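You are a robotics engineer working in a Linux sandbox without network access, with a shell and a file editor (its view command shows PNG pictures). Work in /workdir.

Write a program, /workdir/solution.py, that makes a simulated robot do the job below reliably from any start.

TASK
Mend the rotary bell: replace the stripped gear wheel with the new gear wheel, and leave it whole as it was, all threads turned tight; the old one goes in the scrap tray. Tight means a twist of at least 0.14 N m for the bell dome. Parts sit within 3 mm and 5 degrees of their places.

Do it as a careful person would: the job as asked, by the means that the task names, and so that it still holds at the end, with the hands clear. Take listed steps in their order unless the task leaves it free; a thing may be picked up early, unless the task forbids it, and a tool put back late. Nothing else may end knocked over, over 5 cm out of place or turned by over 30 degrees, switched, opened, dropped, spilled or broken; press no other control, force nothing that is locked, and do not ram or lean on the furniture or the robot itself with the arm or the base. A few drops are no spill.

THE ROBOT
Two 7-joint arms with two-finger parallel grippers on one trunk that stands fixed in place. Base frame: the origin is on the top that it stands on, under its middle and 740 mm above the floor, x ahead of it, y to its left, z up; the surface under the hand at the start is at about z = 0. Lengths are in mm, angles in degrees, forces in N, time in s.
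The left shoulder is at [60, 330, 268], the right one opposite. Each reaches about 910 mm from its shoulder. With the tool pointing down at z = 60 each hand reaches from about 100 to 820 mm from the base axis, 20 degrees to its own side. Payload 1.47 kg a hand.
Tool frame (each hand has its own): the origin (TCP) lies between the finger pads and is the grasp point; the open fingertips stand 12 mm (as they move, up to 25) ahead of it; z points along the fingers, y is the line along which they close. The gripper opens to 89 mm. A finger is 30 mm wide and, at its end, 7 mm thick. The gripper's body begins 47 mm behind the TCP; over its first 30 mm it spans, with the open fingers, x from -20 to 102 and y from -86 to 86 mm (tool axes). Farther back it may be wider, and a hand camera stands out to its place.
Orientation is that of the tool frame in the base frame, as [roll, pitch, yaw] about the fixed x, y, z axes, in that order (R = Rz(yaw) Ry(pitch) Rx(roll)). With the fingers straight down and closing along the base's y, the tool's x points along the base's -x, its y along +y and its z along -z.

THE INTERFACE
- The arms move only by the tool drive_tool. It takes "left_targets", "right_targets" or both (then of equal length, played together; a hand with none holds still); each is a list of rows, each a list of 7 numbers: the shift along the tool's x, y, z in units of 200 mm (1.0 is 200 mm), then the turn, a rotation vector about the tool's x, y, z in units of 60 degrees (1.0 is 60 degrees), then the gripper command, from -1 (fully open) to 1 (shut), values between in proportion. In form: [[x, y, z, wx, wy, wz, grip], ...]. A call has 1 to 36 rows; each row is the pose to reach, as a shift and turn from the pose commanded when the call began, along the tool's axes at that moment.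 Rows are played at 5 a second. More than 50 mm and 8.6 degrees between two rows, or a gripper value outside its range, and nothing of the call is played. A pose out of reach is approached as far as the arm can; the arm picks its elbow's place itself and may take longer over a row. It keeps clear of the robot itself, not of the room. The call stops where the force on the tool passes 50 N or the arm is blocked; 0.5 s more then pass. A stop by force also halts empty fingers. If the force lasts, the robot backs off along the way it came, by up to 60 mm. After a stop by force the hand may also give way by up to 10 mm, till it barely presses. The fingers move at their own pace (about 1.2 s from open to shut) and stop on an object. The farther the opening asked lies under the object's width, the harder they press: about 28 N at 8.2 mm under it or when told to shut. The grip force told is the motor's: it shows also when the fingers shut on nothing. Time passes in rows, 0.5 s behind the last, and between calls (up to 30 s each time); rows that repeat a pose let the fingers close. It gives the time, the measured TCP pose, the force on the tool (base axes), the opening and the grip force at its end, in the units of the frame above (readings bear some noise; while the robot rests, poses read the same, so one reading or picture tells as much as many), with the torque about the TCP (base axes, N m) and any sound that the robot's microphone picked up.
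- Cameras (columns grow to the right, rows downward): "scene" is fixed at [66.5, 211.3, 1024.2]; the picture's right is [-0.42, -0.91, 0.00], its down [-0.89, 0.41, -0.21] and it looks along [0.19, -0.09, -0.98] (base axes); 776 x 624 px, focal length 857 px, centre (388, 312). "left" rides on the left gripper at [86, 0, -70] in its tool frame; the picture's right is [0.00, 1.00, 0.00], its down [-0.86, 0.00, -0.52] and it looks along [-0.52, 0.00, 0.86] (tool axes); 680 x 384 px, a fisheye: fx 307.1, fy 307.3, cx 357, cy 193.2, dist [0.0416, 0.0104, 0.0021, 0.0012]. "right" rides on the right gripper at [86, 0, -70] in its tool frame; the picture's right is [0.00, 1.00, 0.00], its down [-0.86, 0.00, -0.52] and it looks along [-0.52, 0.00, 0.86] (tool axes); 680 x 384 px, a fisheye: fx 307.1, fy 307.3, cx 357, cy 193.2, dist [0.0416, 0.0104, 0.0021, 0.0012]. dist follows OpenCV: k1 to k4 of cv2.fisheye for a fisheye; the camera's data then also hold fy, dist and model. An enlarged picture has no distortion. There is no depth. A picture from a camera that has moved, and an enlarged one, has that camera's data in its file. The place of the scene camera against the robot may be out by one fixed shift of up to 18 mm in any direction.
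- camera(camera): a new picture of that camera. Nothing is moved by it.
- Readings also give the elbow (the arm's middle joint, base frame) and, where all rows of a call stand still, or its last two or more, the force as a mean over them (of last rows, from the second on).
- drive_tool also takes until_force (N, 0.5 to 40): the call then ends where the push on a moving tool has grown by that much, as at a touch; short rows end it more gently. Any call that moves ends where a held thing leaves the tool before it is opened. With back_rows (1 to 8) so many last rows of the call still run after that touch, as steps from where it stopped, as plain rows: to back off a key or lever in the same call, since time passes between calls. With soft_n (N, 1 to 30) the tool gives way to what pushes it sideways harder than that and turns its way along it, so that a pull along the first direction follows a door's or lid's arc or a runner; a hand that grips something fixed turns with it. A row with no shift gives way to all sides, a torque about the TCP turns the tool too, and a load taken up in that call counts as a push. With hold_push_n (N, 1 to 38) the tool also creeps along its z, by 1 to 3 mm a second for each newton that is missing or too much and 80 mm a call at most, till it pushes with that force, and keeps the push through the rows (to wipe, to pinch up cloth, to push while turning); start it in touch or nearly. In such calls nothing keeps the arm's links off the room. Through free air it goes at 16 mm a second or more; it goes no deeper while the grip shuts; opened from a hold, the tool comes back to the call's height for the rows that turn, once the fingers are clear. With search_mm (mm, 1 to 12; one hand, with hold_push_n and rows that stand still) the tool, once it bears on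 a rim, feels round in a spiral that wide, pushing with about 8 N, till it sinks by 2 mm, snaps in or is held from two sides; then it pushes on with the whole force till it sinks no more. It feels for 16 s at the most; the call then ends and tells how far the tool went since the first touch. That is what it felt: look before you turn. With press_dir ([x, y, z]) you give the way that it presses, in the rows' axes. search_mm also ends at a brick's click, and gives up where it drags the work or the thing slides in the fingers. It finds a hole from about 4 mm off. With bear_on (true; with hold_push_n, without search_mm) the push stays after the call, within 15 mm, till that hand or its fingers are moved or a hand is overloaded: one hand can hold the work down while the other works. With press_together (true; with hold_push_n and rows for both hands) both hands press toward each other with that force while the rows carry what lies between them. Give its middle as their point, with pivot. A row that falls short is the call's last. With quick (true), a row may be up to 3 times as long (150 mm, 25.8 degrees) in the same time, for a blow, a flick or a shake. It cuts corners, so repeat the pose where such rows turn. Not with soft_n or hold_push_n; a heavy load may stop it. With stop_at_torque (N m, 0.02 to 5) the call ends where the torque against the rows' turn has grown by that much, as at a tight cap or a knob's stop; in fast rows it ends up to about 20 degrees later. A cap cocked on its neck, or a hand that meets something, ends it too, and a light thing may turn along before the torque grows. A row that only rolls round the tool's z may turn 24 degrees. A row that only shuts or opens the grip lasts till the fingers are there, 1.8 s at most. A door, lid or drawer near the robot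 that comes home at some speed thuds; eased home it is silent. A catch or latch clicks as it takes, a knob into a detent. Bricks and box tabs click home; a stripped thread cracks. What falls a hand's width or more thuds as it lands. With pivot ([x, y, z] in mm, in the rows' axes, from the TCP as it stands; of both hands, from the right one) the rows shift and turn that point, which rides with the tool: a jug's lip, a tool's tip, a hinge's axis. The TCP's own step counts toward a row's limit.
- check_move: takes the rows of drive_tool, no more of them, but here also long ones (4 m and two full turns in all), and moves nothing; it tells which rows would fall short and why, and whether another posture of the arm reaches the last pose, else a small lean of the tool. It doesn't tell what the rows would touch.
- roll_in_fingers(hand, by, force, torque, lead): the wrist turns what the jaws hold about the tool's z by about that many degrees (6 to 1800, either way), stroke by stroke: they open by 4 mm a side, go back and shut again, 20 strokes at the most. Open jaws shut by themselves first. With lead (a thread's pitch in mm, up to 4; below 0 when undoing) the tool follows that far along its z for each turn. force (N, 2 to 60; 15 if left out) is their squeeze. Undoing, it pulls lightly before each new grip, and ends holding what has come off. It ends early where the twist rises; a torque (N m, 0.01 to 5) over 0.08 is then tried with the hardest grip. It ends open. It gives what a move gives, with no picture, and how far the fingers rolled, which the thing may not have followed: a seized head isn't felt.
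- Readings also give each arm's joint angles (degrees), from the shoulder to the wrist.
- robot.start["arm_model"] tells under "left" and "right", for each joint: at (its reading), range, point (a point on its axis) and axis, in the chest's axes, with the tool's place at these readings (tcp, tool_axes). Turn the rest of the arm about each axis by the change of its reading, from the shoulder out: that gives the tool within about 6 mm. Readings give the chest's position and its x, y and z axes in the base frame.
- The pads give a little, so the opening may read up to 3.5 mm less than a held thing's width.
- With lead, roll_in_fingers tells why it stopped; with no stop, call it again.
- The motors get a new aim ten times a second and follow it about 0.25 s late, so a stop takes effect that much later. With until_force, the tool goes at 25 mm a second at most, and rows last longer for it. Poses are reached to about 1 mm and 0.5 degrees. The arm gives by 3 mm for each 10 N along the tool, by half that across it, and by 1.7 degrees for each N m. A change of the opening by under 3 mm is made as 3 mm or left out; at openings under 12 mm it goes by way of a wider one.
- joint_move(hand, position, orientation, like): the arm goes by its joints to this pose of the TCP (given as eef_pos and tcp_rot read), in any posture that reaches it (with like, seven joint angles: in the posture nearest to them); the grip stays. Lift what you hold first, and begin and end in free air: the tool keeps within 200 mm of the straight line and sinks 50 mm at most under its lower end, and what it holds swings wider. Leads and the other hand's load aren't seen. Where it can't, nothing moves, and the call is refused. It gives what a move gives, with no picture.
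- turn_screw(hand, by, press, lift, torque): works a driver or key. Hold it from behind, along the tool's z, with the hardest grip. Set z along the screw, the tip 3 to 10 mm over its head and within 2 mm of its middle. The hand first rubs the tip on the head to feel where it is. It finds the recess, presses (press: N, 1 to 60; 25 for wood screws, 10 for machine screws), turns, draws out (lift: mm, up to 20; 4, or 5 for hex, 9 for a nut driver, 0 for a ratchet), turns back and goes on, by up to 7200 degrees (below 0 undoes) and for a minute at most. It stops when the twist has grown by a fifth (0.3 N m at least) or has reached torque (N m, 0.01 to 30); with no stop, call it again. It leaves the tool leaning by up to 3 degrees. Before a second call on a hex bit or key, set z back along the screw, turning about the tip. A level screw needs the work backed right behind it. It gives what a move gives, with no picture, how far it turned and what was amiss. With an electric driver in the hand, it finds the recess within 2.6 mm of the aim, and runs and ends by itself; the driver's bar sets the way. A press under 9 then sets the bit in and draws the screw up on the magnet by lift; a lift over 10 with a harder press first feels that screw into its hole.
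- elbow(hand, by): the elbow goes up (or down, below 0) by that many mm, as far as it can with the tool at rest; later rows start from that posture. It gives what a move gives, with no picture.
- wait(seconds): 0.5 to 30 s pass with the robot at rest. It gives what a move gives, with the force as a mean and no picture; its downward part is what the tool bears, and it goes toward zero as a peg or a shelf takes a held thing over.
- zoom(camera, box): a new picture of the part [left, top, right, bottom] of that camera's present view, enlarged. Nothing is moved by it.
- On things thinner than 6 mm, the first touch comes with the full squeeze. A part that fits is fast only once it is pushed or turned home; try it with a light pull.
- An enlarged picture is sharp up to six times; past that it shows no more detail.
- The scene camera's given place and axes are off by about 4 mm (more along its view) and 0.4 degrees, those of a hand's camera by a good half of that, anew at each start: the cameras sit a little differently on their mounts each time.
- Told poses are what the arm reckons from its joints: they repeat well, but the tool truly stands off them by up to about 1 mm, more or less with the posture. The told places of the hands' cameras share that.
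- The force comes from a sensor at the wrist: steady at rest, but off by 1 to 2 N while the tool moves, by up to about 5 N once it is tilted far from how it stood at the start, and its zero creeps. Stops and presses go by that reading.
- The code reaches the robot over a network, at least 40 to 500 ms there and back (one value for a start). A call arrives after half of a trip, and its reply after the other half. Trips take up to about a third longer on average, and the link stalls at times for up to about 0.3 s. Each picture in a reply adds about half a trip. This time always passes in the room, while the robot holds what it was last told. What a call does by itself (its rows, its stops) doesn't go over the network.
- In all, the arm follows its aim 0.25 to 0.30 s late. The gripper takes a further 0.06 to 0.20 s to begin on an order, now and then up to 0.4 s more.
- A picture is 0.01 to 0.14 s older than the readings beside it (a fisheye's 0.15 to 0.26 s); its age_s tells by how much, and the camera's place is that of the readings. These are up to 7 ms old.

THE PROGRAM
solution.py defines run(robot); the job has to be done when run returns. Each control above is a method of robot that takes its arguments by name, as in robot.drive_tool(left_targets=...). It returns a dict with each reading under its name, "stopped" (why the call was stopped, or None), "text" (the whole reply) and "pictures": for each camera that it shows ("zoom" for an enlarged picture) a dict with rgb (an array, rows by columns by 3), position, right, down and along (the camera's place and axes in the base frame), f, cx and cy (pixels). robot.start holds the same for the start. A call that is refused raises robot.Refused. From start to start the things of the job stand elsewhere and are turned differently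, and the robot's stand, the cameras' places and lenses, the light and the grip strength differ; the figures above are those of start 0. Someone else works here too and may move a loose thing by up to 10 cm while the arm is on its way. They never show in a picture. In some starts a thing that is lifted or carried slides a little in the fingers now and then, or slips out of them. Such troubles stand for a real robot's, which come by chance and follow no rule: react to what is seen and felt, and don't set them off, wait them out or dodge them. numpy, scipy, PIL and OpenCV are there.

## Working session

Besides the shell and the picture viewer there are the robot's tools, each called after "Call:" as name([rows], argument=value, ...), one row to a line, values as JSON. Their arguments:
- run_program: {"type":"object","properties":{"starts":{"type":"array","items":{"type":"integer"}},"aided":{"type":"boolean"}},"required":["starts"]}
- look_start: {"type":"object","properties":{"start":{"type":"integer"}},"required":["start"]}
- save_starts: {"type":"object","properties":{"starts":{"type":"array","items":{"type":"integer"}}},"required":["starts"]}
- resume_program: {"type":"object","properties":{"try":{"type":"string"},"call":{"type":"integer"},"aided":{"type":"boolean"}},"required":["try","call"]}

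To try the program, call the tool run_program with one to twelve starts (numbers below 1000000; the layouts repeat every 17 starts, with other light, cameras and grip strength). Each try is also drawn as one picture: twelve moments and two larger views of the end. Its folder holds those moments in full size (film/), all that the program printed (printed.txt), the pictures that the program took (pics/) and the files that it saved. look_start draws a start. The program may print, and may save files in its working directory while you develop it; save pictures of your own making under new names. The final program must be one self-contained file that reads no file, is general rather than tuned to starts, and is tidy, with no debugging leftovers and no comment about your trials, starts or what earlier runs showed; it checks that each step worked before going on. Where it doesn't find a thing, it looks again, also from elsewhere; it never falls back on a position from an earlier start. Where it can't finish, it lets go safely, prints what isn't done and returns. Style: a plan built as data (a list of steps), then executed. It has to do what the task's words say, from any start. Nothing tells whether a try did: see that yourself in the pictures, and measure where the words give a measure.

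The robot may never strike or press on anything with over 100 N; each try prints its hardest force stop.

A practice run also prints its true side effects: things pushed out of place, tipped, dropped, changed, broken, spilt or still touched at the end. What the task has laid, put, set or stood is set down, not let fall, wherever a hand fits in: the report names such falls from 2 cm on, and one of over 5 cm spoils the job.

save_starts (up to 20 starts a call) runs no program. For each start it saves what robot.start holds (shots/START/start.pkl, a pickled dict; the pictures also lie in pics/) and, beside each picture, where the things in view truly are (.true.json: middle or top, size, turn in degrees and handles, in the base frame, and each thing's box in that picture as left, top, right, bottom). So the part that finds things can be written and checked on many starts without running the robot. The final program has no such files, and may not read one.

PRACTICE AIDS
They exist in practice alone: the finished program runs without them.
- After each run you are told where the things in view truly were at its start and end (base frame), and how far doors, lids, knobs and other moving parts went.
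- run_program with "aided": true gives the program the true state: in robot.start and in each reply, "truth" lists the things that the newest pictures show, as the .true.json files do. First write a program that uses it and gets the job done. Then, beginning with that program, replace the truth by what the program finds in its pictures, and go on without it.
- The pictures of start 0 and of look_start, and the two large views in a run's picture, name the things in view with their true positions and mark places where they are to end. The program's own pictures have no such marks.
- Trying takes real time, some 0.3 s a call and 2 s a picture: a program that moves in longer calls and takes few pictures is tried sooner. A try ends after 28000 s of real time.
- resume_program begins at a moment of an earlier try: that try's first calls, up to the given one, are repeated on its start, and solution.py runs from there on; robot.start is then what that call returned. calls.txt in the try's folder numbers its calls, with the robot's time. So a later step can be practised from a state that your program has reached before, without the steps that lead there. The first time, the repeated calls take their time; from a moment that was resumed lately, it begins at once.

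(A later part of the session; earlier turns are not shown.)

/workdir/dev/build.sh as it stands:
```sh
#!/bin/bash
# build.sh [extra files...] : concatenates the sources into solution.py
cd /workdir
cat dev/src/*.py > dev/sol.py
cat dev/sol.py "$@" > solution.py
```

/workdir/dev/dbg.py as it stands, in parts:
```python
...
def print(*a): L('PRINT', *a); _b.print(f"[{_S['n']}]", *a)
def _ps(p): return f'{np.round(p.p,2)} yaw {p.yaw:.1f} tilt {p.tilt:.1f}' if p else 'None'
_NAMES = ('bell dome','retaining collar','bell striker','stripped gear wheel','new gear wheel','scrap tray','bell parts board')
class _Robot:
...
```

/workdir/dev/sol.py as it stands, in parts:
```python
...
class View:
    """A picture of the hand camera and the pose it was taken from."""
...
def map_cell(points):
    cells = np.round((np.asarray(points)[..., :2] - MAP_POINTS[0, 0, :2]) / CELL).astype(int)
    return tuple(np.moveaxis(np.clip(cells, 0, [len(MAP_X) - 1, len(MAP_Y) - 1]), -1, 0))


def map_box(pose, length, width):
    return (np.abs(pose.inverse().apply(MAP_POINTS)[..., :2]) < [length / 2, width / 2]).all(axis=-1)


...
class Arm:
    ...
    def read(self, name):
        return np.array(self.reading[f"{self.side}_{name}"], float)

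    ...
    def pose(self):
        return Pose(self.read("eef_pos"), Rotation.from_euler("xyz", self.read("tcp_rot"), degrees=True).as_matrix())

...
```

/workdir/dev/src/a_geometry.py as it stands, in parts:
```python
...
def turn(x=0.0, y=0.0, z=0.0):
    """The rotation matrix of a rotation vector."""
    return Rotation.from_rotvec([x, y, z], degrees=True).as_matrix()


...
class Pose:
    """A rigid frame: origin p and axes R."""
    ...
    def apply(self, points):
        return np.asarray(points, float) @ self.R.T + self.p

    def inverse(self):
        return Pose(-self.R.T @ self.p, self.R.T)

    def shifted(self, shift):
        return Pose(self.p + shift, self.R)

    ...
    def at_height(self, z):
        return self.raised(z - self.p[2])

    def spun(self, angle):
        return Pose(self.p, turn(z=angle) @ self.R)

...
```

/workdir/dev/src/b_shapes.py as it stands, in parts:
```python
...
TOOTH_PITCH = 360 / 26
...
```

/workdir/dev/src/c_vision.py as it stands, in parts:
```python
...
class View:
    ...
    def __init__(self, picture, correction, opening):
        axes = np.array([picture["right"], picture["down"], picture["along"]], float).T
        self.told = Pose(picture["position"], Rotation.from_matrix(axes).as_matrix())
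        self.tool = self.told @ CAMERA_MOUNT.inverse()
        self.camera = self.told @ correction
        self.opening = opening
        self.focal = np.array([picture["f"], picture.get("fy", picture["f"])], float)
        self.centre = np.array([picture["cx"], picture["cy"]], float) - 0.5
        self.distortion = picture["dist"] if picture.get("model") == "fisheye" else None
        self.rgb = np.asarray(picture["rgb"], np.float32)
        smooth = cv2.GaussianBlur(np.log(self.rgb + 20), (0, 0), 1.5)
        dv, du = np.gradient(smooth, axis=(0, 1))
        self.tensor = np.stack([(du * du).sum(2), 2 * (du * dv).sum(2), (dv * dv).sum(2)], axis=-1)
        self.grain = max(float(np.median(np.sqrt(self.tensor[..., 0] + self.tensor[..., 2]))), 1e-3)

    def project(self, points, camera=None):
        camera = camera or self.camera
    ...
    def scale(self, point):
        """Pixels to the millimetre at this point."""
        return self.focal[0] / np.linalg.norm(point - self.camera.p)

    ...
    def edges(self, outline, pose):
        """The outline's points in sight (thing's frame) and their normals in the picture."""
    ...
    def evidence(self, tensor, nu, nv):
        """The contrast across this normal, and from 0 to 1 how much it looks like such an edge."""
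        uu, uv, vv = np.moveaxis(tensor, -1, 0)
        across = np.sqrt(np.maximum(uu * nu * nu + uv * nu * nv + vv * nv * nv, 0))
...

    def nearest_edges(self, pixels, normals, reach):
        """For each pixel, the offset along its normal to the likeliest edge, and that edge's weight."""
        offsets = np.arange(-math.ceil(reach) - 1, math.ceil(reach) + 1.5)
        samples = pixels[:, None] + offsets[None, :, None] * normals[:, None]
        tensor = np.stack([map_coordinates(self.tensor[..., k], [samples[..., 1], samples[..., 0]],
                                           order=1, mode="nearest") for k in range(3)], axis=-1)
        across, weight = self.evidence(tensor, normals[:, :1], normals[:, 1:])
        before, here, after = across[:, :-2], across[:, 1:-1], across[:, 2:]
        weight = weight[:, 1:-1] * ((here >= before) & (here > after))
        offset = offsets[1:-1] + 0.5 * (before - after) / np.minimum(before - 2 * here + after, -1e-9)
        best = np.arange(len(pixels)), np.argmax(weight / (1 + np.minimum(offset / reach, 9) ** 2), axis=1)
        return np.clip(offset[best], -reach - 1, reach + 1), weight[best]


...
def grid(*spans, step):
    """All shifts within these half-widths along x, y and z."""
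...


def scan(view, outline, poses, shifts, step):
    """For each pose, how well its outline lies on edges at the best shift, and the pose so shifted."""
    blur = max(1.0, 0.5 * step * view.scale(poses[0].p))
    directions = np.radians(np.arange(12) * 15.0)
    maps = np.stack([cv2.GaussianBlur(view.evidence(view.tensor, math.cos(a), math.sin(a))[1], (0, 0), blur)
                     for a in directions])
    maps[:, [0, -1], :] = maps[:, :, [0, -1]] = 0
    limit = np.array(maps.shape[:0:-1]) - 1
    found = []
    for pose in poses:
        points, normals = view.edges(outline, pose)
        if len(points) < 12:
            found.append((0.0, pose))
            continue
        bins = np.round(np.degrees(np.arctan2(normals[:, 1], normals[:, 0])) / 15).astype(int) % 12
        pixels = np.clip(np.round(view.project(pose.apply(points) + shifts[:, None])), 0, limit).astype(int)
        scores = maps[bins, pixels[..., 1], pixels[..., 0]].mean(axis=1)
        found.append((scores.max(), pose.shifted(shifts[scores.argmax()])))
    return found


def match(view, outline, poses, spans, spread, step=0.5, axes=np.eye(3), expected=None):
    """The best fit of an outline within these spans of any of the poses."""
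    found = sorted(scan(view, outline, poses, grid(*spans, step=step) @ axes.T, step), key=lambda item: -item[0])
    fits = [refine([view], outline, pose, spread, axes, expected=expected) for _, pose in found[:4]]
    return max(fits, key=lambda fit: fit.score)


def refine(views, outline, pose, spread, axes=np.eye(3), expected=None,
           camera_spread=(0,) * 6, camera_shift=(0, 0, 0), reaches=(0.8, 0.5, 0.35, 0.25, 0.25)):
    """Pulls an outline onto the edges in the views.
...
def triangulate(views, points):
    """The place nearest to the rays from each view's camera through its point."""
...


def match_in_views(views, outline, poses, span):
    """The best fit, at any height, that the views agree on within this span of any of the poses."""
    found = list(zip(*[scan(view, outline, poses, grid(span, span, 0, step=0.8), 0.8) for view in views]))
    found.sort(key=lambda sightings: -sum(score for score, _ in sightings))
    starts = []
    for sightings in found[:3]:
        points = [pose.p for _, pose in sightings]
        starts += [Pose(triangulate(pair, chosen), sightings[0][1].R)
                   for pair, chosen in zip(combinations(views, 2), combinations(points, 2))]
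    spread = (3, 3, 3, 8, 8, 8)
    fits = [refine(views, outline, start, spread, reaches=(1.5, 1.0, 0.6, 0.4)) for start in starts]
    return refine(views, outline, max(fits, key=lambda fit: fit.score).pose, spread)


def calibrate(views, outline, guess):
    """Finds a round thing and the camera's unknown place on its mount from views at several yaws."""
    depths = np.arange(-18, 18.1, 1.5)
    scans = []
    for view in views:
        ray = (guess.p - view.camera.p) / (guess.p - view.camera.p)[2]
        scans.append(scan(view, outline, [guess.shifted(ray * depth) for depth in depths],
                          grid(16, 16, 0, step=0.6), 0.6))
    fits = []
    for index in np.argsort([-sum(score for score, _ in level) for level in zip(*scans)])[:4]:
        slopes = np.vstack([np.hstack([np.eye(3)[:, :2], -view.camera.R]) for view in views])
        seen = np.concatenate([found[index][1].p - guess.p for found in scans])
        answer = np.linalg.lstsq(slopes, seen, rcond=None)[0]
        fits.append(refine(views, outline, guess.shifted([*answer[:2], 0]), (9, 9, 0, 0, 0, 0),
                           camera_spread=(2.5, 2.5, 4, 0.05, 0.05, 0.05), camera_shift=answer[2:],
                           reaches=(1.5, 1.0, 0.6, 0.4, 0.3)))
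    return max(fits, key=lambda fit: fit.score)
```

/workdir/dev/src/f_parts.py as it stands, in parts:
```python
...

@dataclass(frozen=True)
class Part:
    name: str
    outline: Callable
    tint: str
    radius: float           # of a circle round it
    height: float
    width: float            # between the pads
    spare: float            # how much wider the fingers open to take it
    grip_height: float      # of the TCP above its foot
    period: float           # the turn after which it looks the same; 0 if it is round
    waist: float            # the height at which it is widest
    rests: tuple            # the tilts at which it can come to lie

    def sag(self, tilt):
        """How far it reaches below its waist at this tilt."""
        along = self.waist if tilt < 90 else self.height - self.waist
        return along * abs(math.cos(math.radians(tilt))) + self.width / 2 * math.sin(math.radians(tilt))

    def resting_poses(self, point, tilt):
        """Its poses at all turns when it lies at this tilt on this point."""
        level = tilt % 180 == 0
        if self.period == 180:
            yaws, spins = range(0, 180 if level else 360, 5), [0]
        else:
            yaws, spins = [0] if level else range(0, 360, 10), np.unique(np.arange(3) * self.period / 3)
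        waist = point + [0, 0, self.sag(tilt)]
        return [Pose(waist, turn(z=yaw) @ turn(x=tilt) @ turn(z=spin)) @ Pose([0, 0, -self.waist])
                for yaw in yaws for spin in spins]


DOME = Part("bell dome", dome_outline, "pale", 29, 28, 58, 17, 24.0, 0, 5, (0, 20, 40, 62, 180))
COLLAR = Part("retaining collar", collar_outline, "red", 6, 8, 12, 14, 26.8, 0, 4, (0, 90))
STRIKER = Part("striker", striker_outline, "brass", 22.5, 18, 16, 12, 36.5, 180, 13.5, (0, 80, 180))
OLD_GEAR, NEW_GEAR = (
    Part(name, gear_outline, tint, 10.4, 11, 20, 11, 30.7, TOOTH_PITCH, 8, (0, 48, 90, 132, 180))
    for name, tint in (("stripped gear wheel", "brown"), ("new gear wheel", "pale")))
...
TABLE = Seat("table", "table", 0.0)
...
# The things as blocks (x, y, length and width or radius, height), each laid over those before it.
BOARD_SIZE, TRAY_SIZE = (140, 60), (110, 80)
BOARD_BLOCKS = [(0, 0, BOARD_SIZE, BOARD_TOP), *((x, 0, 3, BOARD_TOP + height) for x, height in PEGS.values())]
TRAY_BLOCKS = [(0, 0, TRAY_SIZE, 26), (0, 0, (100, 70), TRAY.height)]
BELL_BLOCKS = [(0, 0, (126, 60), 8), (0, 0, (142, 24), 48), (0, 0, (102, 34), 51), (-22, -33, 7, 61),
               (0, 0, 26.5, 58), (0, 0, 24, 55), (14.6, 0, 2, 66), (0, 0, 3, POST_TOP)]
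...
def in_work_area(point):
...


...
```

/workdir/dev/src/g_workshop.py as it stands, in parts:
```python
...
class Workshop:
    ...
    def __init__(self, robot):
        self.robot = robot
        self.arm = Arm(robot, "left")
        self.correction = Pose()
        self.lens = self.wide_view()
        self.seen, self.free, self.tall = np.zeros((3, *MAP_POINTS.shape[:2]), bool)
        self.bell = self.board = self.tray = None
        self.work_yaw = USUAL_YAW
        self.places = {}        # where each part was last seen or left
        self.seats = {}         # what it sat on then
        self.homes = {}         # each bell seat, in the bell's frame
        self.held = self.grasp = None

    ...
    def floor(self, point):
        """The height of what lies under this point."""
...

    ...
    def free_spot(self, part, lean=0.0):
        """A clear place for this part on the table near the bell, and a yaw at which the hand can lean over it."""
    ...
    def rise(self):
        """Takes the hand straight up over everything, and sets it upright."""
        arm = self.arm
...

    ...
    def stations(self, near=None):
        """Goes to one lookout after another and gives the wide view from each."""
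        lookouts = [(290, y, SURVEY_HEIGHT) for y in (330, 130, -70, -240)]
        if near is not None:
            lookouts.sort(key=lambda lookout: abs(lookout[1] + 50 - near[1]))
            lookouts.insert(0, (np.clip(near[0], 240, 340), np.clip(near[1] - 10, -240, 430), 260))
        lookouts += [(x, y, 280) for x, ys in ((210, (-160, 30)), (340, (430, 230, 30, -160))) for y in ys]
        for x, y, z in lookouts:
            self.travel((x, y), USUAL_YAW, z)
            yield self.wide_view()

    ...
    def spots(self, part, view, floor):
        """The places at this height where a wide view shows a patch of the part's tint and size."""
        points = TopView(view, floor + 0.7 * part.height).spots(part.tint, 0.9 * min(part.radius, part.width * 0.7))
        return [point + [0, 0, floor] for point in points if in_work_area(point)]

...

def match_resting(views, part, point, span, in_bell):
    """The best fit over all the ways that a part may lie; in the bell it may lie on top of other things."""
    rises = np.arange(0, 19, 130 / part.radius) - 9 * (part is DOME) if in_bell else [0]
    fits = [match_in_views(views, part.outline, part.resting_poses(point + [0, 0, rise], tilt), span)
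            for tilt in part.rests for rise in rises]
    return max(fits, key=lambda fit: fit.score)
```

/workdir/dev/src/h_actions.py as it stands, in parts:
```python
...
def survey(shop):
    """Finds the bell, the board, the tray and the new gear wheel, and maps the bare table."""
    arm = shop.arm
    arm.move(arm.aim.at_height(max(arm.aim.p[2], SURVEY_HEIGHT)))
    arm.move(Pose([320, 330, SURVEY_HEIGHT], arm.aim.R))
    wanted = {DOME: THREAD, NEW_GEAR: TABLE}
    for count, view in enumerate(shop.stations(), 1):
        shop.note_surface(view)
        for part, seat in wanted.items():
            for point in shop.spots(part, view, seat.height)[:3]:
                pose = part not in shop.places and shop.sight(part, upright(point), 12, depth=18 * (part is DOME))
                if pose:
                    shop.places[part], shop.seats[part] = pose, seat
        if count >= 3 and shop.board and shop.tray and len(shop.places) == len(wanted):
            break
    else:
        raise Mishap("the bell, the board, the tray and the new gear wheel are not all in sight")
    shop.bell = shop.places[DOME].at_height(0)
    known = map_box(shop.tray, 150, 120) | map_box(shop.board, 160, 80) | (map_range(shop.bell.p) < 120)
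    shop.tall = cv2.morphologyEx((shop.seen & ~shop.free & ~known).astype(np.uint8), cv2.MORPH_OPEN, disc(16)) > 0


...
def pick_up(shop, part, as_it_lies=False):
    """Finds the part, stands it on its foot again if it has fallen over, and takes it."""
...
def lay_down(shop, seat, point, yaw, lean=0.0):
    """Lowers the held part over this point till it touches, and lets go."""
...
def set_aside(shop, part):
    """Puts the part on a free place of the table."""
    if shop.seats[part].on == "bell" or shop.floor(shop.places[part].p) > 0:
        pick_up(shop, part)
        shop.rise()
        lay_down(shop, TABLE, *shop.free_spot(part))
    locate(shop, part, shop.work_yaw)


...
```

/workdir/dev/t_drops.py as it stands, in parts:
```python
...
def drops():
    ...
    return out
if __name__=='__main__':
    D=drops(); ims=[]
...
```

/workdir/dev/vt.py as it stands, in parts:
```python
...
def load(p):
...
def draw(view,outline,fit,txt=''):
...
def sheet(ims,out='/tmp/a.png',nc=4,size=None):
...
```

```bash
    arm.move(home.raised(seat.lead + 10), step=12, until_force=6)
    for gap in (6, 3.5, 1.8):
        arm.move(home.raised(seat.lead + gap), step=3)
    arm.centre_on(home.raised(seat.lead + 1.8))
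    for _ in range(5):
        arm.drive(home.raised(-2.5), step=1.3, until_force=3)
        left = arm.pose.p[2] - home.p[2]
        if left < seat.play:
            break
        arm.press(arm.pose.p[2] - 1.5, 3)
        if arm.pose.p[2] - home.p[2] > left - 0.7:
            if left < seat.lead - 4:
                break
            arm.feel_for_hole()
            if arm.pose.p[2] - home.p[2] > left - 0.7:
                break
        home = Pose([*arm.pose.p[:2], home.p[2]], home.R)
    return arm.pose.p[2] - home.p[2] < seat.play


def start_thread(shop, target):
    """Turns the held dome onto the thread and tries it with a light pull."""
    arm = shop.arm
    zero = arm.force
    arm.screw(target.p, -STROKE, THREAD_PITCH, 8, rise=-1.0, stop_at_torque=0.12)
    rest = arm.aim
    arm.drive(rest.raised(3.5), step=0.6, settle=2, loaded=True)
    holds = (arm.force - zero)[2] < -2.5
    arm.drive(rest.raised(1.0), step=0.6, loaded=True)
    return holds


def check_seated(shop, part, target, play):
    """Looks whether the part sits at this place; if not, it counts as gone astray."""
    seat, seen = shop.seats[part], shop.sight_on_seat(part, target)
    if not seen or seen.p[2] - target.p[2] > play or distance(seen.p, target.p) > 2:
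        shop.seats[part] = ASTRAY
        raise Mishap(f"the {part.name} is not seen on the {seat.name}")
    shop.places[part] = upright(seen.p, seen.yaw)


def put_on(shop, part, seat):
    """Takes the part, puts it on its seat, lets go and looks whether it sits there."""
    arm = shop.arm
    if shop.seats[part] is seat:
        return
    pick_up(shop, part)
    target = find_seat(shop, part, seat)
    offsets = [reach * heading(arm.yaw + angle) for reach in (1.0, 2.0) for angle in (0, 180, 90, 270)]
    for offset in [np.zeros(3), *offsets]:
        if lower(shop, seat, target.shifted(offset)):
            break
        arm.move(arm.aim.raised(max(4, target.p[2] + seat.lead + 10 - (arm.aim @ shop.grasp).p[2])), step=3)
        shop.sight_in_hand()
    else:
        raise Mishap(f"the {part.name} does not go onto the {seat.name}")
    if seat is THREAD and not start_thread(shop, target):
        raise Mishap("the dome's thread did not take")
    open_fingers(shop, seat, target)
    arm.move(hand_pose(target.p + [0, 0, part.height + 55], arm.yaw), step=15, settle=2)
    check_seated(shop, part, target, seat.play + 0.5)


# ------------------------------------------------------------------ fastening

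def snap_collar(shop):
    """Presses the collar home with the fingertips on either side of the post."""
    arm = shop.arm
    put_on(shop, COLLAR, POST_GROOVE)
    home = shop.bell @ shop.homes[POST_GROOVE]
    touch = hand_pose(home.p + [0, 0, COLLAR.height + fingertip_lead(7)], shop.work_yaw)
    arm.grip(16)
    shop.travel(home.p, shop.work_yaw, touch.p[2] + 20)
    arm.move(touch.raised(5), step=4, until_force=4)
    arm.centre_on(touch.raised(5))
    arm.grip(7.3)
    if arm.read("grasp_force") > 5:
        raise Mishap("the fingers caught the post")
    arm.drive(touch.raised(-1), step=1, until_force=3)
    snapped = arm.press(touch.p[2] - 2.5, 34)
    arm.grip(20)
    arm.move(touch.raised(25), step=5, settle=2)
    check_seated(shop, COLLAR, home, POST_GROOVE.play + 0.5)
    if shop.places[COLLAR].p[2] - home.p[2] > (1.3 if snapped else 0.5):
        raise Mishap("the collar has not snapped into its groove")


def tighten_dome(shop):
    """Screws the dome down, then takes it again and feels that it bears the twist."""
    arm = shop.arm
    put_on(shop, DOME, THREAD)
    grasp = hand_pose([*shop.bell.p[:2], shop.places[DOME].p[2] + DOME.grip_height + 0.3], 200)
    arm.grip(DOME.width + DOME.spare)
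    shop.travel(grasp.p, 200)
    arm.move(grasp.raised(8), step=10, until_force=5)
    arm.move(grasp, step=3, until_force=4)
    arm.centre_on(grasp)
    for _ in range(3):
        arm.roll(by=1800, force=30, lead=THREAD_PITCH, torque=TIGHT)
        if "twist" in arm.stopped:
            break
    home = shop.bell @ shop.homes[THREAD]
    grasp = hand_pose(home.p + [0, 0, DOME.grip_height + 0.3], arm.yaw)
    arm.move(grasp, step=2)
    arm.centre_on(grasp)
    zero = arm.read("ft_torque")[2]
    arm.grip(DOME.width - 10)
    for _ in range(12):
        twist = arm.read("ft_torque")[2] - zero
        if twist > TIGHT - 0.02:
            break
        arm.drive(arm.aim.spun(-0.6), settle=2, loaded=True)
    arm.grip(DOME.width + DOME.spare)
    arm.move(grasp.raised(60), step=10, settle=2)
    check_seated(shop, DOME, home, 1.5)
    if twist < TIGHT - 0.02:
        raise Mishap("the dome is not tight")


def stand_clear(shop):
    shop.travel(shop.bell.p, shop.arm.yaw, 250)


def let_go(shop):
    """Leaves the hand empty and over everything; a part that it still holds is laid on the table."""
    arm, part = shop.arm, shop.held
    arm.held_width = None
    if part and arm.holds:
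        arm.drive(arm.aim.raised(POST_FOOT.lead + 4), step=3, until_force=8)
        if not arm.stopped:
            with suppress(Mishap):
                shop.rise()
                lay_down(shop, ASTRAY, *shop.free_spot(part))
    if shop.held:
        open_fingers(shop, ASTRAY, arm.pose @ shop.grasp)
    elif arm.holds:
        arm.grip(min(arm.opening + 12, 89))
    shop.rise()


E
cat > src/i_plan.py <<'E'
# ----------------------------------------------------------------------- plan

PLAN = [
    ("take the right hand out of the way", clear_idle_arm),
    ("find the things", survey),
    ("measure the bell", measure_dome),
    ("unscrew the dome and set it aside", set_aside, DOME),
    ("measure the opened bell", measure_works),
    ("put the collar on its peg", put_on, COLLAR, MIDDLE_PEG),
    ("put the striker on its peg", put_on, STRIKER, TALL_PEG),
    ("measure the gear's pin", measure_pin),
    ("put the stripped gear wheel in the scrap tray", scrap, OLD_GEAR),
    ("fit the new gear wheel", put_on, NEW_GEAR, PIN),
    ("put the striker back", put_on, STRIKER, POST_FOOT),
    ("put the collar back", put_on, COLLAR, POST_GROOVE),
    ("snap the collar home", snap_collar),
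    ("start the dome on its thread", put_on, DOME, THREAD),
    ("turn the dome tight", tighten_dome),
    ("take the hand clear", stand_clear),
]


def attempt(shop, words, action, *arguments):
    """Carries out one step of the plan, letting go and trying again after a mishap; tells whether it was done."""
    troubles = (Mishap, shop.robot.Refused, np.linalg.LinAlgError)
    for _ in range(TRIES):
        try:
            action(shop, *arguments)
            return True
        except troubles as trouble:
            print(f"{words}: {trouble}")
        with suppress(*troubles):
            let_go(shop)
    return False


def run(robot):
    shop = Workshop(robot)
    for index, step in enumerate(PLAN):
        if not attempt(shop, *step):
            print("Not done: " + "; ".join(words for words, *_ in PLAN[index:]))
            return
    print("The bell is mended.")
E
python3 - <<'E'
p='/workdir/dev/src/a_geometry.py'; s=open(p).read()
s=s.replace('''import math
from dataclasses import dataclass
from itertools import combinations
''','''import math
from contextlib import suppress
from dataclasses import dataclass
from functools import lru_cache
from itertools import chain, combinations
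''')
open(p,'w').write(s)
E
./build.sh dev/dbg.py; cd /workdir; python3 -c "import solution"; rm -f log.txt; python3 -m pyflakes dev/sol.py; awk 'length>120{print FILENAME": "FNR}' dev/src/*.py
```

```text
python3.13: No module named pyflakes
```

```bash
cd /workdir/dev; python3 - <<'E'
p='src/h_actions.py'; s=open(p).read()
s=s.replace('''    if shop.seats[part].on == "bell" or shop.floor(shop.places[part].p) > 0:
        pick_up(shop, part)
        shop.rise()
        lay_down(shop, TABLE, *shop.free_spot(part))
    locate''','''    pick_up(shop, part)
    shop.rise()
    lay_down(shop, TABLE, *shop.free_spot(part))
    locate''')
s=s.replace('''    shop.bell = shop.places[DOME].at_height(0)
    known''','''    shop.bell = min((shop.places[DOME].at_height(0).spun(yaw) for yaw in range(0, 180, 10)),
                    key=lambda stand: shop.free[map_box(stand, *STAND_SIZE)].mean())
    known''')
open(p,'w').write(s)
p='src/f_parts.py'; s=open(p).read()
s=s.replace("BOARD_SIZE, TRAY_SIZE = (140, 60), (110, 80)","BOARD_SIZE, TRAY_SIZE, STAND_SIZE = (140, 60), (110, 80), (126, 60)").replace("(0, 0, (126, 60), 8)","(0, 0, STAND_SIZE, 8)")
open(p,'w').write(s)
p='src/g_workshop.py'; s=open(p).read()
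s=s.replace("np.clip(near[0], 240, 340)","np.clip(near[0], 270, 340)")
s=s.replace("for point in points if in_work_area(point)]","for point in points if in_work_area(point) and not self.tall[map_cell(point)]]")
open(p,'w').write(s)
E
./build.sh dev/dbg.py
cat > t_lying.py <<'E'
from t_drops import *
from multiprocessing import Pool
P={'retaining collar':COLLAR,'bell striker':STRIKER,'stripped gear wheel':OLD_GEAR,'new gear wheel':NEW_GEAR,'bell dome':DOME}
D=drops()
def one(i):
    ds=D[i:i+2]; t=ds[0]['truth']; part=P[t['name']]
    cal=Pose(*ds[0]['correction']); views=[View(load(d['pic']),cal,d['opening']) for d in ds]
    c=np.array(t['centre'])+[5,-4,0]; c[2]=55 if c[2]>45 else 0
    t0=time.process_time(); f=match_resting(views,part,c,12,c[2]>40)
    mid=f.pose.apply([0,0,part.height/2])
    txt=f"{i} {t['name'][:12]:12s} true tilt {t['tilt']:3d} z {t['centre'][2]} | fit tilt {f.pose.tilt:5.1f} dpos {np.round(mid-t['centre'],1)} score {f.score:.2f} waist z {f.pose.apply([0,0,part.waist])[2]:.1f} sag {part.sag(f.pose.tilt):.1f} {time.process_time()-t0:.1f}s"
    return txt,[draw(v,part.outline,f,str(i)) for v in views],t['tilt']
if __name__=='__main__':
    with Pool(2) as p: R=p.map(one,range(0,len(D),2))
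    for r in R: print(r[0])
    cut=lambda im:im[im.shape[0]//7:-im.shape[0]//7,im.shape[0]//7:-im.shape[0]//7]
    sheet([cut(i) for r in R if r[2]>5 for i in r[1]],nc=6,size=300)
E
export OMP_NUM_THREADS=1; time python3 t_lying.py
```

```text
0 retaining co true tilt   0 z 4.0 | fit tilt   0.9 dpos [ 0.5 -1.  -0. ] score 0.79 waist z 4.0 sag 4.1 1.2s
2 bell striker true tilt 180 z 9.0 | fit tilt 179.5 dpos [ 0.4 -0.2 -0.9] score 0.72 waist z 3.6 sag 4.6 4.3s
4 stripped gea true tilt  90 z 9.0 | fit tilt  90.3 dpos [ 1.6 -0.5 -0.1] score 0.49 waist z 8.9 sag 10.0 14.5s
6 new gear whe true tilt 180 z 6.0 | fit tilt 179.9 dpos [ 1.2 -0.7 -0.1] score 0.91 waist z 3.4 sag 3.0 13.5s
8 bell dome    true tilt   0 z 14.0 | fit tilt   3.7 dpos [ 1.1 -0.2 -0.9] score 0.58 waist z 4.1 sag 6.8 5.1s
10 retaining co true tilt   0 z 4.0 | fit tilt   3.6 dpos [-0.9  0.6 -0.4] score 0.60 waist z 3.6 sag 4.4 1.4s
12 bell striker true tilt  76 z 11.0 | fit tilt  85.2 dpos [ 0.3 -5.8  1.4] score 0.30 waist z 12.8 sag 9.1 4.8s
14 stripped gea true tilt  48 z 7.0 | fit tilt  48.5 dpos [-0.9  0.2 -0.3] score 0.46 waist z 8.4 sag 12.8 14.0s
16 new gear whe true tilt 180 z 6.0 | fit tilt 180.0 dpos [-0.9  0.1 -0.9] score 0.71 waist z 2.6 sag 3.0 13.2s
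18 bell dome    true tilt   0 z 14.0 | fit tilt   2.8 dpos [-0.5 -0.4 -0. ] score 0.51 waist z 5.0 sag 6.4 3.9s
20 retaining co true tilt   0 z 12.0 | fit tilt  87.8 dpos [1.  0.  0.8] score 0.30 waist z 12.8 sag 6.1 1.0s
22 bell striker true tilt  90 z 8.0 | fit tilt  87.7 dpos [-0.4  0.9  0.3] score 0.61 waist z 8.5 sag 8.5 3.5s
24 stripped gea true tilt   0 z 6.0 | fit tilt   0.8 dpos [-0.2  0.6  0.1] score 0.62 waist z 8.6 sag 8.1 11.4s
26 new gear whe true tilt 180 z 6.0 | fit tilt 179.6 dpos [-0.4  0.5  0.6] score 0.72 waist z 4.1 sag 3.1 12.2s
28 bell dome    true tilt  63 z 62.0 | fit tilt 175.6 dpos [-8.3 -0.3 -7.4] score 0.25 waist z 63.6 sag 25.2 22.2s
30 retaining co true tilt  90 z 6.0 | fit tilt  88.2 dpos [-0.4  0.4 -0.6] score 0.71 waist z 5.4 sag 6.1 1.0s
32 bell striker true tilt 180 z 9.0 | fit tilt 179.4 dpos [-0.2  0.7 -1. ] score 0.65 waist z 3.5 sag 4.6 3.4s
34 stripped gea true tilt  48 z 7.0 | fit tilt  48.5 dpos [-0.8  0.1 -1.3] score 0.51 waist z 7.3 sag 12.8 10.6s
36 bell dome    true tilt  59 z 63.0 | fit tilt  17.9 dpos [-6.4  3.   2.8] score 0.37 waist z 57.2 sag 13.7 20.0s
38 retaining co true tilt   0 z 4.0 | fit tilt   0.8 dpos [ 0.2 -0.8 -0.3] score 0.77 waist z 3.7 sag 4.1 1.0s
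40 bell striker true tilt  73 z 7.0 | fit tilt  75.9 dpos [-1.1 -0.1  3.5] score 0.42 waist z 11.6 sag 11.1 3.3s
42 stripped gea true tilt  48 z 7.0 | fit tilt  48.5 dpos [-0.5 -0.5 -0.2] score 0.43 waist z 8.5 sag 12.8 13.8s
44 new gear whe true tilt 180 z 6.0 | fit tilt 179.9 dpos [-0.5  0.1 -0.6] score 0.78 waist z 2.9 sag 3.0 13.7s
46 retaining co true tilt   0 z 59.0 | fit tilt   0.2 dpos [ 1.  -0.  -0.3] score 0.69 waist z 58.7 sag 4.0 1.3s
48 bell striker true tilt   0 z 9.0 | fit tilt   0.5 dpos [ 0.8 -0.3  0.3] score 0.93 waist z 13.8 sag 13.6 4.0s
50 stripped gea true tilt 129 z 11.0 | fit tilt 128.9 dpos [ 0.3  0.5 -1.2] score 0.51 waist z 8.2 sag 9.7 11.8s
52 new gear whe true tilt   0 z 6.0 | fit tilt   0.3 dpos [ 0.5  0.4 -0.5] score 0.84 waist z 8.0 sag 8.0 13.8s
54 bell dome    true tilt  63 z 62.0 | fit tilt   3.8 dpos [-7.   0.8  5.7] score 0.36 waist z 58.8 sag 6.9 22.3s
real	2m20.173s
user	4m12.790s
sys	0m0.682s
```

View /tmp/a.png

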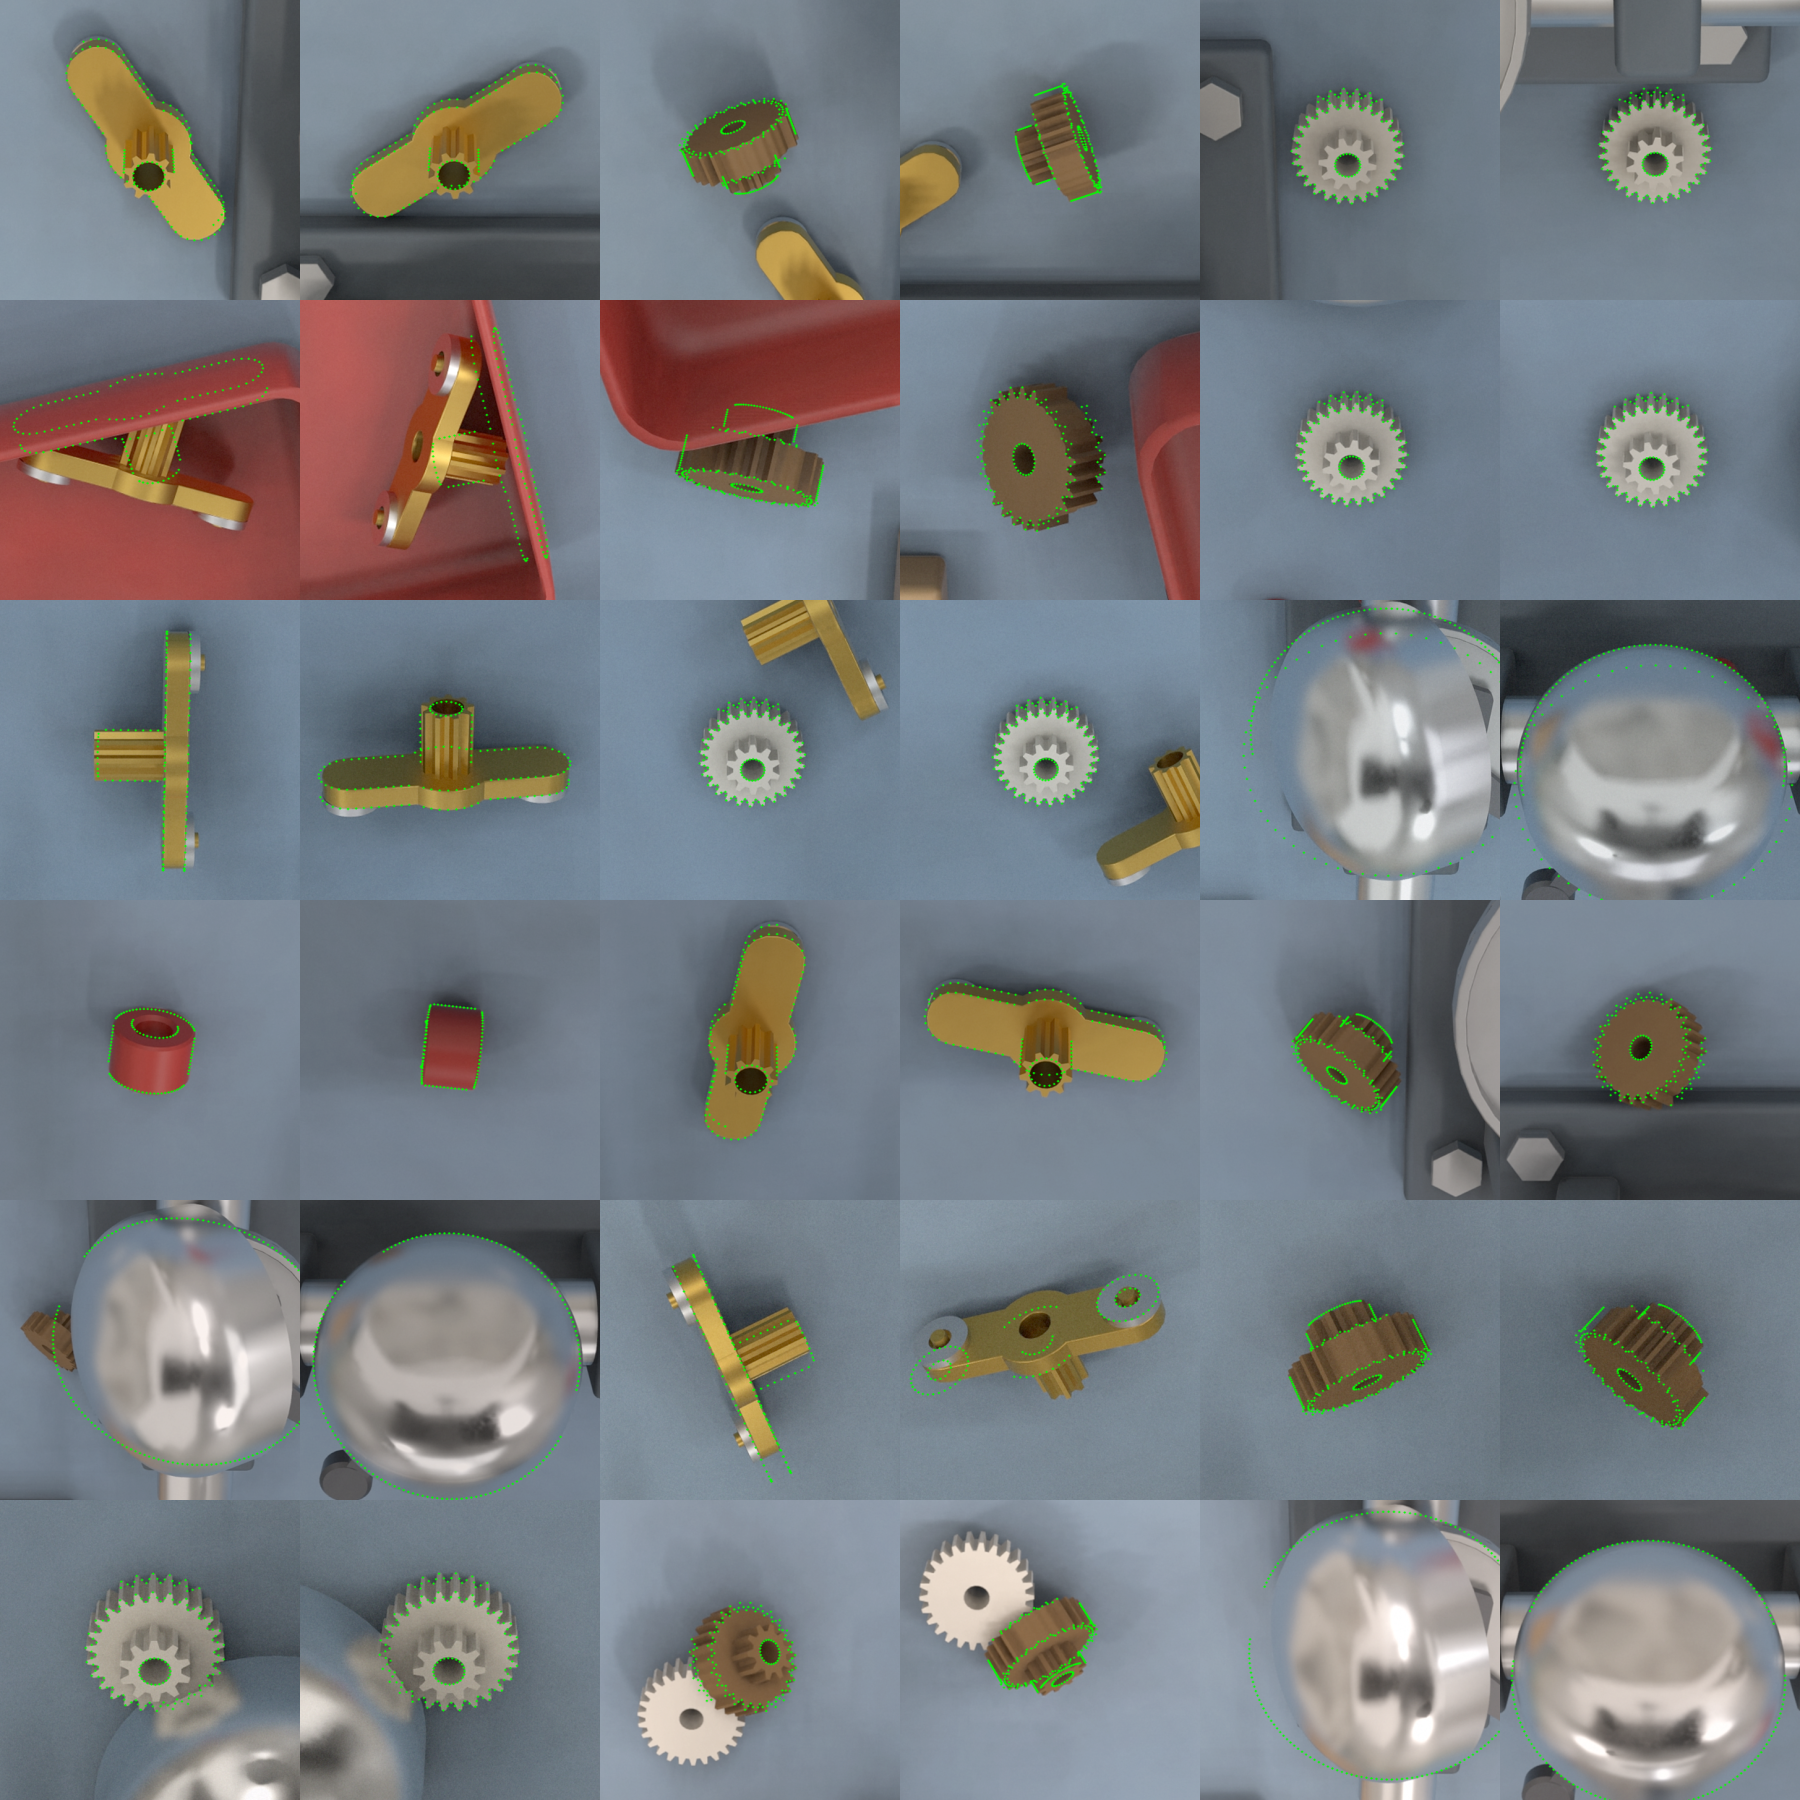

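```bash
cd /workdir/dev; python3 - <<'E'
p='src/c_vision.py'; s=open(p).read()
a=s.index('def scan(view'); b=s.index('def match(view')
s=s[:a]+'''def edge_scores(view, outline, pose, shifts, step):
    """How well the outline lies on edges of a close view at each shift of this pose."""
    points, normals = view.edges(outline, pose)
    if len(points) < 12:
        return np.zeros(len(shifts))
    maps = view.edge_maps(max(1.0, round(step * view.scale(pose.p)) / 2))
    bins = np.round(np.degrees(np.arctan2(normals[:, 1], normals[:, 0])) / 15).astype(int) % 12
    local = (np.float32(view.camera.inverse().apply(pose.apply(points)).T)[:, None]
             + np.float32((shifts @ view.camera.R).T)[:, :, None])
    u, v = (np.clip(local[k] / local[2] * float(view.focal[k]) + float(view.centre[k] + 0.5),
                    0, maps.shape[2 - k] - 1).astype(np.int32) for k in (0, 1))
    return maps[bins, v, u].mean(axis=1)


def best_shift(pose, shifts, scores):
    return scores.max(), pose.shifted(shifts[scores.argmax()])


def scan(view, outline, poses, shifts, step):
    """For each pose, its outline's score at the best shift, and the pose so shifted."""
    return [best_shift(pose, shifts, edge_scores(view, outline, pose, shifts, step)) for pose in poses]


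'''+s[b:]
s=s.replace('''    def nearest_edges(self''','''    def edge_maps(self, blur):
        """The evidence for edges in twelve directions, blurred by so many pixels."""
        if blur not in self.maps:
            maps = np.stack([cv2.GaussianBlur(self.evidence(self.tensor, math.cos(a), math.sin(a))[1], (0, 0), blur)
                             for a in np.radians(np.arange(12) * 15.0)])
            maps[:, [0, -1], :] = maps[:, :, [0, -1]] = 0
            self.maps[blur] = maps
        return self.maps[blur]

    def nearest_edges(self''')
s=s.replace('''self.tensor[..., 2]))), 1e-3)
''','''self.tensor[..., 2]))), 1e-3)
        self.maps = {}
''')
a=s.index('def match_in_views'); b=s.index('def calibrate')
s=s[:a]+'''def match_in_views(views, outline, poses, span):
    """The best fit that the views agree on within this span of any of the poses, at their height or another."""
    shifts, jointly, singly = grid(span, span, 0, step=0.8), [], []
    for pose in poses:
        scores = np.array([edge_scores(view, outline, pose, shifts, 0.8) for view in views])
        jointly.append(best_shift(pose, shifts, scores.sum(axis=0)))
        singly.append((scores.max(axis=1).sum(), pose, pose.p + shifts[scores.argmax(axis=1)]))
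    starts = [pose for _, pose in nlargest(3, jointly, key=itemgetter(0))]
    for _, pose, points in nlargest(2, singly, key=itemgetter(0)):
        starts += [Pose(triangulate(pair, chosen), pose.R)
                   for pair, chosen in zip(combinations(views, 2), combinations(points, 2))]
    spread = (3, 3, 3, 8, 8, 8)
    fits = [refine(views, outline, start, spread, reaches=(1.5, 1.0, 0.6, 0.4)) for start in starts]
    return refine(views, outline, max(fits, key=lambda fit: fit.score).pose, spread)


'''+s[b:]
s=s.replace('''    found = sorted(scan(view, outline, poses, grid(*spans, step=step) @ axes.T, step), key=lambda item: -item[0])
    fits = [refine([view], outline, pose, spread, axes, expected=expected) for _, pose in found[:4]]
''','''    found = nlargest(4, scan(view, outline, poses, grid(*spans, step=step) @ axes.T, step), key=itemgetter(0))
    fits = [refine([view], outline, pose, spread, axes, expected=expected) for _, pose in found]
''')
open(p,'w').write(s)

p='src/a_geometry.py'; s=open(p).read()
s=s.replace('''from itertools import chain, combinations
''','''from heapq import nlargest
from itertools import chain, combinations
from operator import itemgetter
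''')
open(p,'w').write(s)

p='src/f_parts.py'; s=open(p).read()
a=s.index('    rests: tuple'); b=s.index('@dataclass(frozen=True)\nclass Seat')
s=s[:a]+'''    rests: tuple            # the tilts at which it can come to lie, each with the height of its waist then

    @property
    def waist(self):
        """The height at which it is widest."""
        return self.rests[0][1]

    def sag(self, tilt):
        """How far it reaches below its waist at this tilt."""
        return float(np.interp(tilt, *zip(*self.rests)))

    def resting_poses(self, waist, tilt):
        """Its poses at all turns when it lies at this tilt with its waist at this point."""
        level = tilt % 180 == 0
        if self.period == 180:
            yaws, spins = range(0, 180 if level else 360, 4), [0]
        else:
            yaws, spins = [0] if level else range(0, 360, 10), np.unique(np.arange(3) * self.period / 3)
        return [Pose(waist, turn(z=yaw) @ turn(x=tilt) @ turn(z=spin)) @ Pose([0, 0, -self.waist])
                for yaw in yaws for spin in spins]


DOME = Part("bell dome", dome_outline, "pale", 29, 28, 58, 17, 24.0, 0,
            ((0, 5), (20, 14.5), (40, 22.5), (62, 28), (180, 23)))
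COLLAR = Part("retaining collar", collar_outline, "red", 6, 8, 12, 14, 26.8, 0, ((0, 4), (90, 6)))
STRIKER = Part("striker", striker_outline, "brass", 22.5, 18, 16, 12, 36.5, 180,
               ((0, 13.5), (73, 8.2), (90, 8), (180, 4)))
OLD_GEAR, NEW_GEAR = (Part(name, gear_outline, tint, 10.4, 11, 20, 11, 30.7, TOOTH_PITCH,
                           ((0, 8), (48, 8.5), (90, 9.5), (132, 9), (180, 3)))
                      for name, tint in (("stripped gear wheel", "brown"), ("new gear wheel", "pale")))


'''+s[b:]
open(p,'w').write(s)

p='src/g_workshop.py'; s=open(p).read()
a=s.index('def match_resting')
s=s[:a]+'''def match_resting(views, part, point, span, in_bell):
    """The best fit over all the ways that a part may lie; in the bell it may lie on top of other things."""
    fits = []
    for tilt, sag in part.rests:
        heights = np.arange(3, 22, min(8, 110 / part.radius)) if in_bell else [sag]
        poses = [pose for height in heights for pose in part.resting_poses(point + [0, 0, height], tilt)]
        fits.append(match_in_views(views, part.outline, poses, span))
    return max(fits, key=lambda fit: fit.score)


'''
open(p,'w').write(s)
E
./build.sh dev/dbg.py; sed -i 's/c\[2\]=55 if c\[2\]>45 else 0/c[2]=55 if c[2]>45 else {12:4,20:8}.get(i,0)/' t_lying.py
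export OMP_NUM_THREADS=1; time python3 t_lying.py
```

```text
Traceback (most recent call last):
  File "/workdir/dev/t_lying.py", line 1, in <module>
    from t_drops import *
  File "/workdir/dev/t_drops.py", line 1, in <module>
    from vt import *
  File "/workdir/dev/vt.py", line 2, in <module>
    from sol import *
  File "/workdir/dev/sol.py", line 698, in <module>
    @dataclass(frozen=True)
     ~~~~~~~~~^^^^^^^^^^^^^
TypeError: non-default argument 'rests' follows default argument 'waist'

real	0m0.522s
user	0m0.463s
sys	0m0.036s
```

```bash
cd /workdir/dev; sed -i '/^    waist: float/d' src/f_parts.py; ./build.sh dev/dbg.py; export OMP_NUM_THREADS=1; time python3 t_lying.py
```

```text
0 retaining co true tilt   0 z 4.0 | fit tilt   0.9 dpos [ 0.5 -1.  -0. ] score 0.79 waist z 4.0 sag 4.0 0.6s
2 bell striker true tilt 180 z 9.0 | fit tilt 179.5 dpos [ 0.4 -0.2 -0.9] score 0.72 waist z 3.6 sag 4.0 2.9s
4 stripped gea true tilt  90 z 9.0 | fit tilt  90.3 dpos [ 1.6 -0.5 -0.1] score 0.49 waist z 8.9 sag 9.5 6.5s
6 new gear whe true tilt 180 z 6.0 | fit tilt 179.9 dpos [ 1.2 -0.7 -0.1] score 0.91 waist z 3.4 sag 3.0 6.8s
8 bell dome    true tilt   0 z 14.0 | fit tilt   3.6 dpos [ 1.1 -0.1 -0.9] score 0.59 waist z 4.1 sag 6.7 3.1s
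10 retaining co true tilt   0 z 4.0 | fit tilt   3.6 dpos [-0.9  0.6 -0.4] score 0.60 waist z 3.6 sag 4.1 0.9s
12 bell striker true tilt  76 z 11.0 | fit tilt  76.1 dpos [-0.1  0.7 -0.7] score 0.61 waist z 11.4 sag 8.2 4.7s
14 stripped gea true tilt  48 z 7.0 | fit tilt  48.5 dpos [-0.9  0.2 -0.3] score 0.46 waist z 8.4 sag 8.5 5.8s
16 new gear whe true tilt 180 z 6.0 | fit tilt 180.0 dpos [-0.9  0.1 -0.9] score 0.71 waist z 2.6 sag 3.0 6.1s
18 bell dome    true tilt   0 z 14.0 | fit tilt   2.8 dpos [-0.5 -0.4 -0. ] score 0.51 waist z 5.0 sag 6.3 2.4s
20 retaining co true tilt   0 z 12.0 | fit tilt   2.6 dpos [-0.4  0.1  0.4] score 0.29 waist z 12.4 sag 4.1 0.7s
22 bell striker true tilt  90 z 8.0 | fit tilt  87.7 dpos [-0.4  0.9  0.3] score 0.61 waist z 8.5 sag 8.0 4.4s
24 stripped gea true tilt   0 z 6.0 | fit tilt   0.8 dpos [-0.2  0.6  0.1] score 0.62 waist z 8.6 sag 8.0 6.1s
26 new gear whe true tilt 180 z 6.0 | fit tilt 179.6 dpos [-0.4  0.5  0.6] score 0.72 waist z 4.1 sag 3.0 6.4s
28 bell dome    true tilt  63 z 62.0 | fit tilt  62.4 dpos [-0.5 -0.1  0.7] score 0.63 waist z 58.5 sag 28.0 11.5s
30 retaining co true tilt  90 z 6.0 | fit tilt  88.2 dpos [-0.4  0.4 -0.6] score 0.71 waist z 5.4 sag 6.0 0.9s
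32 bell striker true tilt 180 z 9.0 | fit tilt 179.4 dpos [-0.2  0.7 -1. ] score 0.65 waist z 3.5 sag 4.0 4.4s
34 stripped gea true tilt  48 z 7.0 | fit tilt  48.5 dpos [-0.8  0.1 -1.3] score 0.51 waist z 7.3 sag 8.5 7.1s
36 bell dome    true tilt  59 z 63.0 | fit tilt  57.2 dpos [-0.3  0.5 -0.4] score 0.61 waist z 57.7 sag 26.8 11.0s
38 retaining co true tilt   0 z 4.0 | fit tilt   0.8 dpos [ 0.2 -0.8 -0.3] score 0.77 waist z 3.7 sag 4.0 1.0s
40 bell striker true tilt  73 z 7.0 | fit tilt  73.9 dpos [-0.   0.2 -0.3] score 0.66 waist z 7.9 sag 8.2 4.8s
42 stripped gea true tilt  48 z 7.0 | fit tilt  48.5 dpos [-0.5 -0.5 -0.2] score 0.42 waist z 8.5 sag 8.5 6.9s
44 new gear whe true tilt 180 z 6.0 | fit tilt 179.9 dpos [-0.5  0.1 -0.6] score 0.78 waist z 2.9 sag 3.0 5.5s
46 retaining co true tilt   0 z 59.0 | fit tilt   0.2 dpos [ 1.  -0.  -0.3] score 0.69 waist z 58.7 sag 4.0 1.3s
48 bell striker true tilt   0 z 9.0 | fit tilt   0.5 dpos [ 0.8 -0.3  0.3] score 0.93 waist z 13.8 sag 13.5 3.4s
50 stripped gea true tilt 129 z 11.0 | fit tilt 128.9 dpos [ 0.3  0.5 -1.2] score 0.51 waist z 8.2 sag 9.0 5.7s
52 new gear whe true tilt   0 z 6.0 | fit tilt   0.3 dpos [ 0.5  0.4 -0.5] score 0.84 waist z 8.0 sag 8.0 7.5s
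54 bell dome    true tilt  63 z 62.0 | fit tilt  61.6 dpos [0.4 0.1 0.3] score 0.58 waist z 58.0 sag 27.9 8.3s
real	1m22.530s
user	2m23.143s
sys	0m1.207s
```

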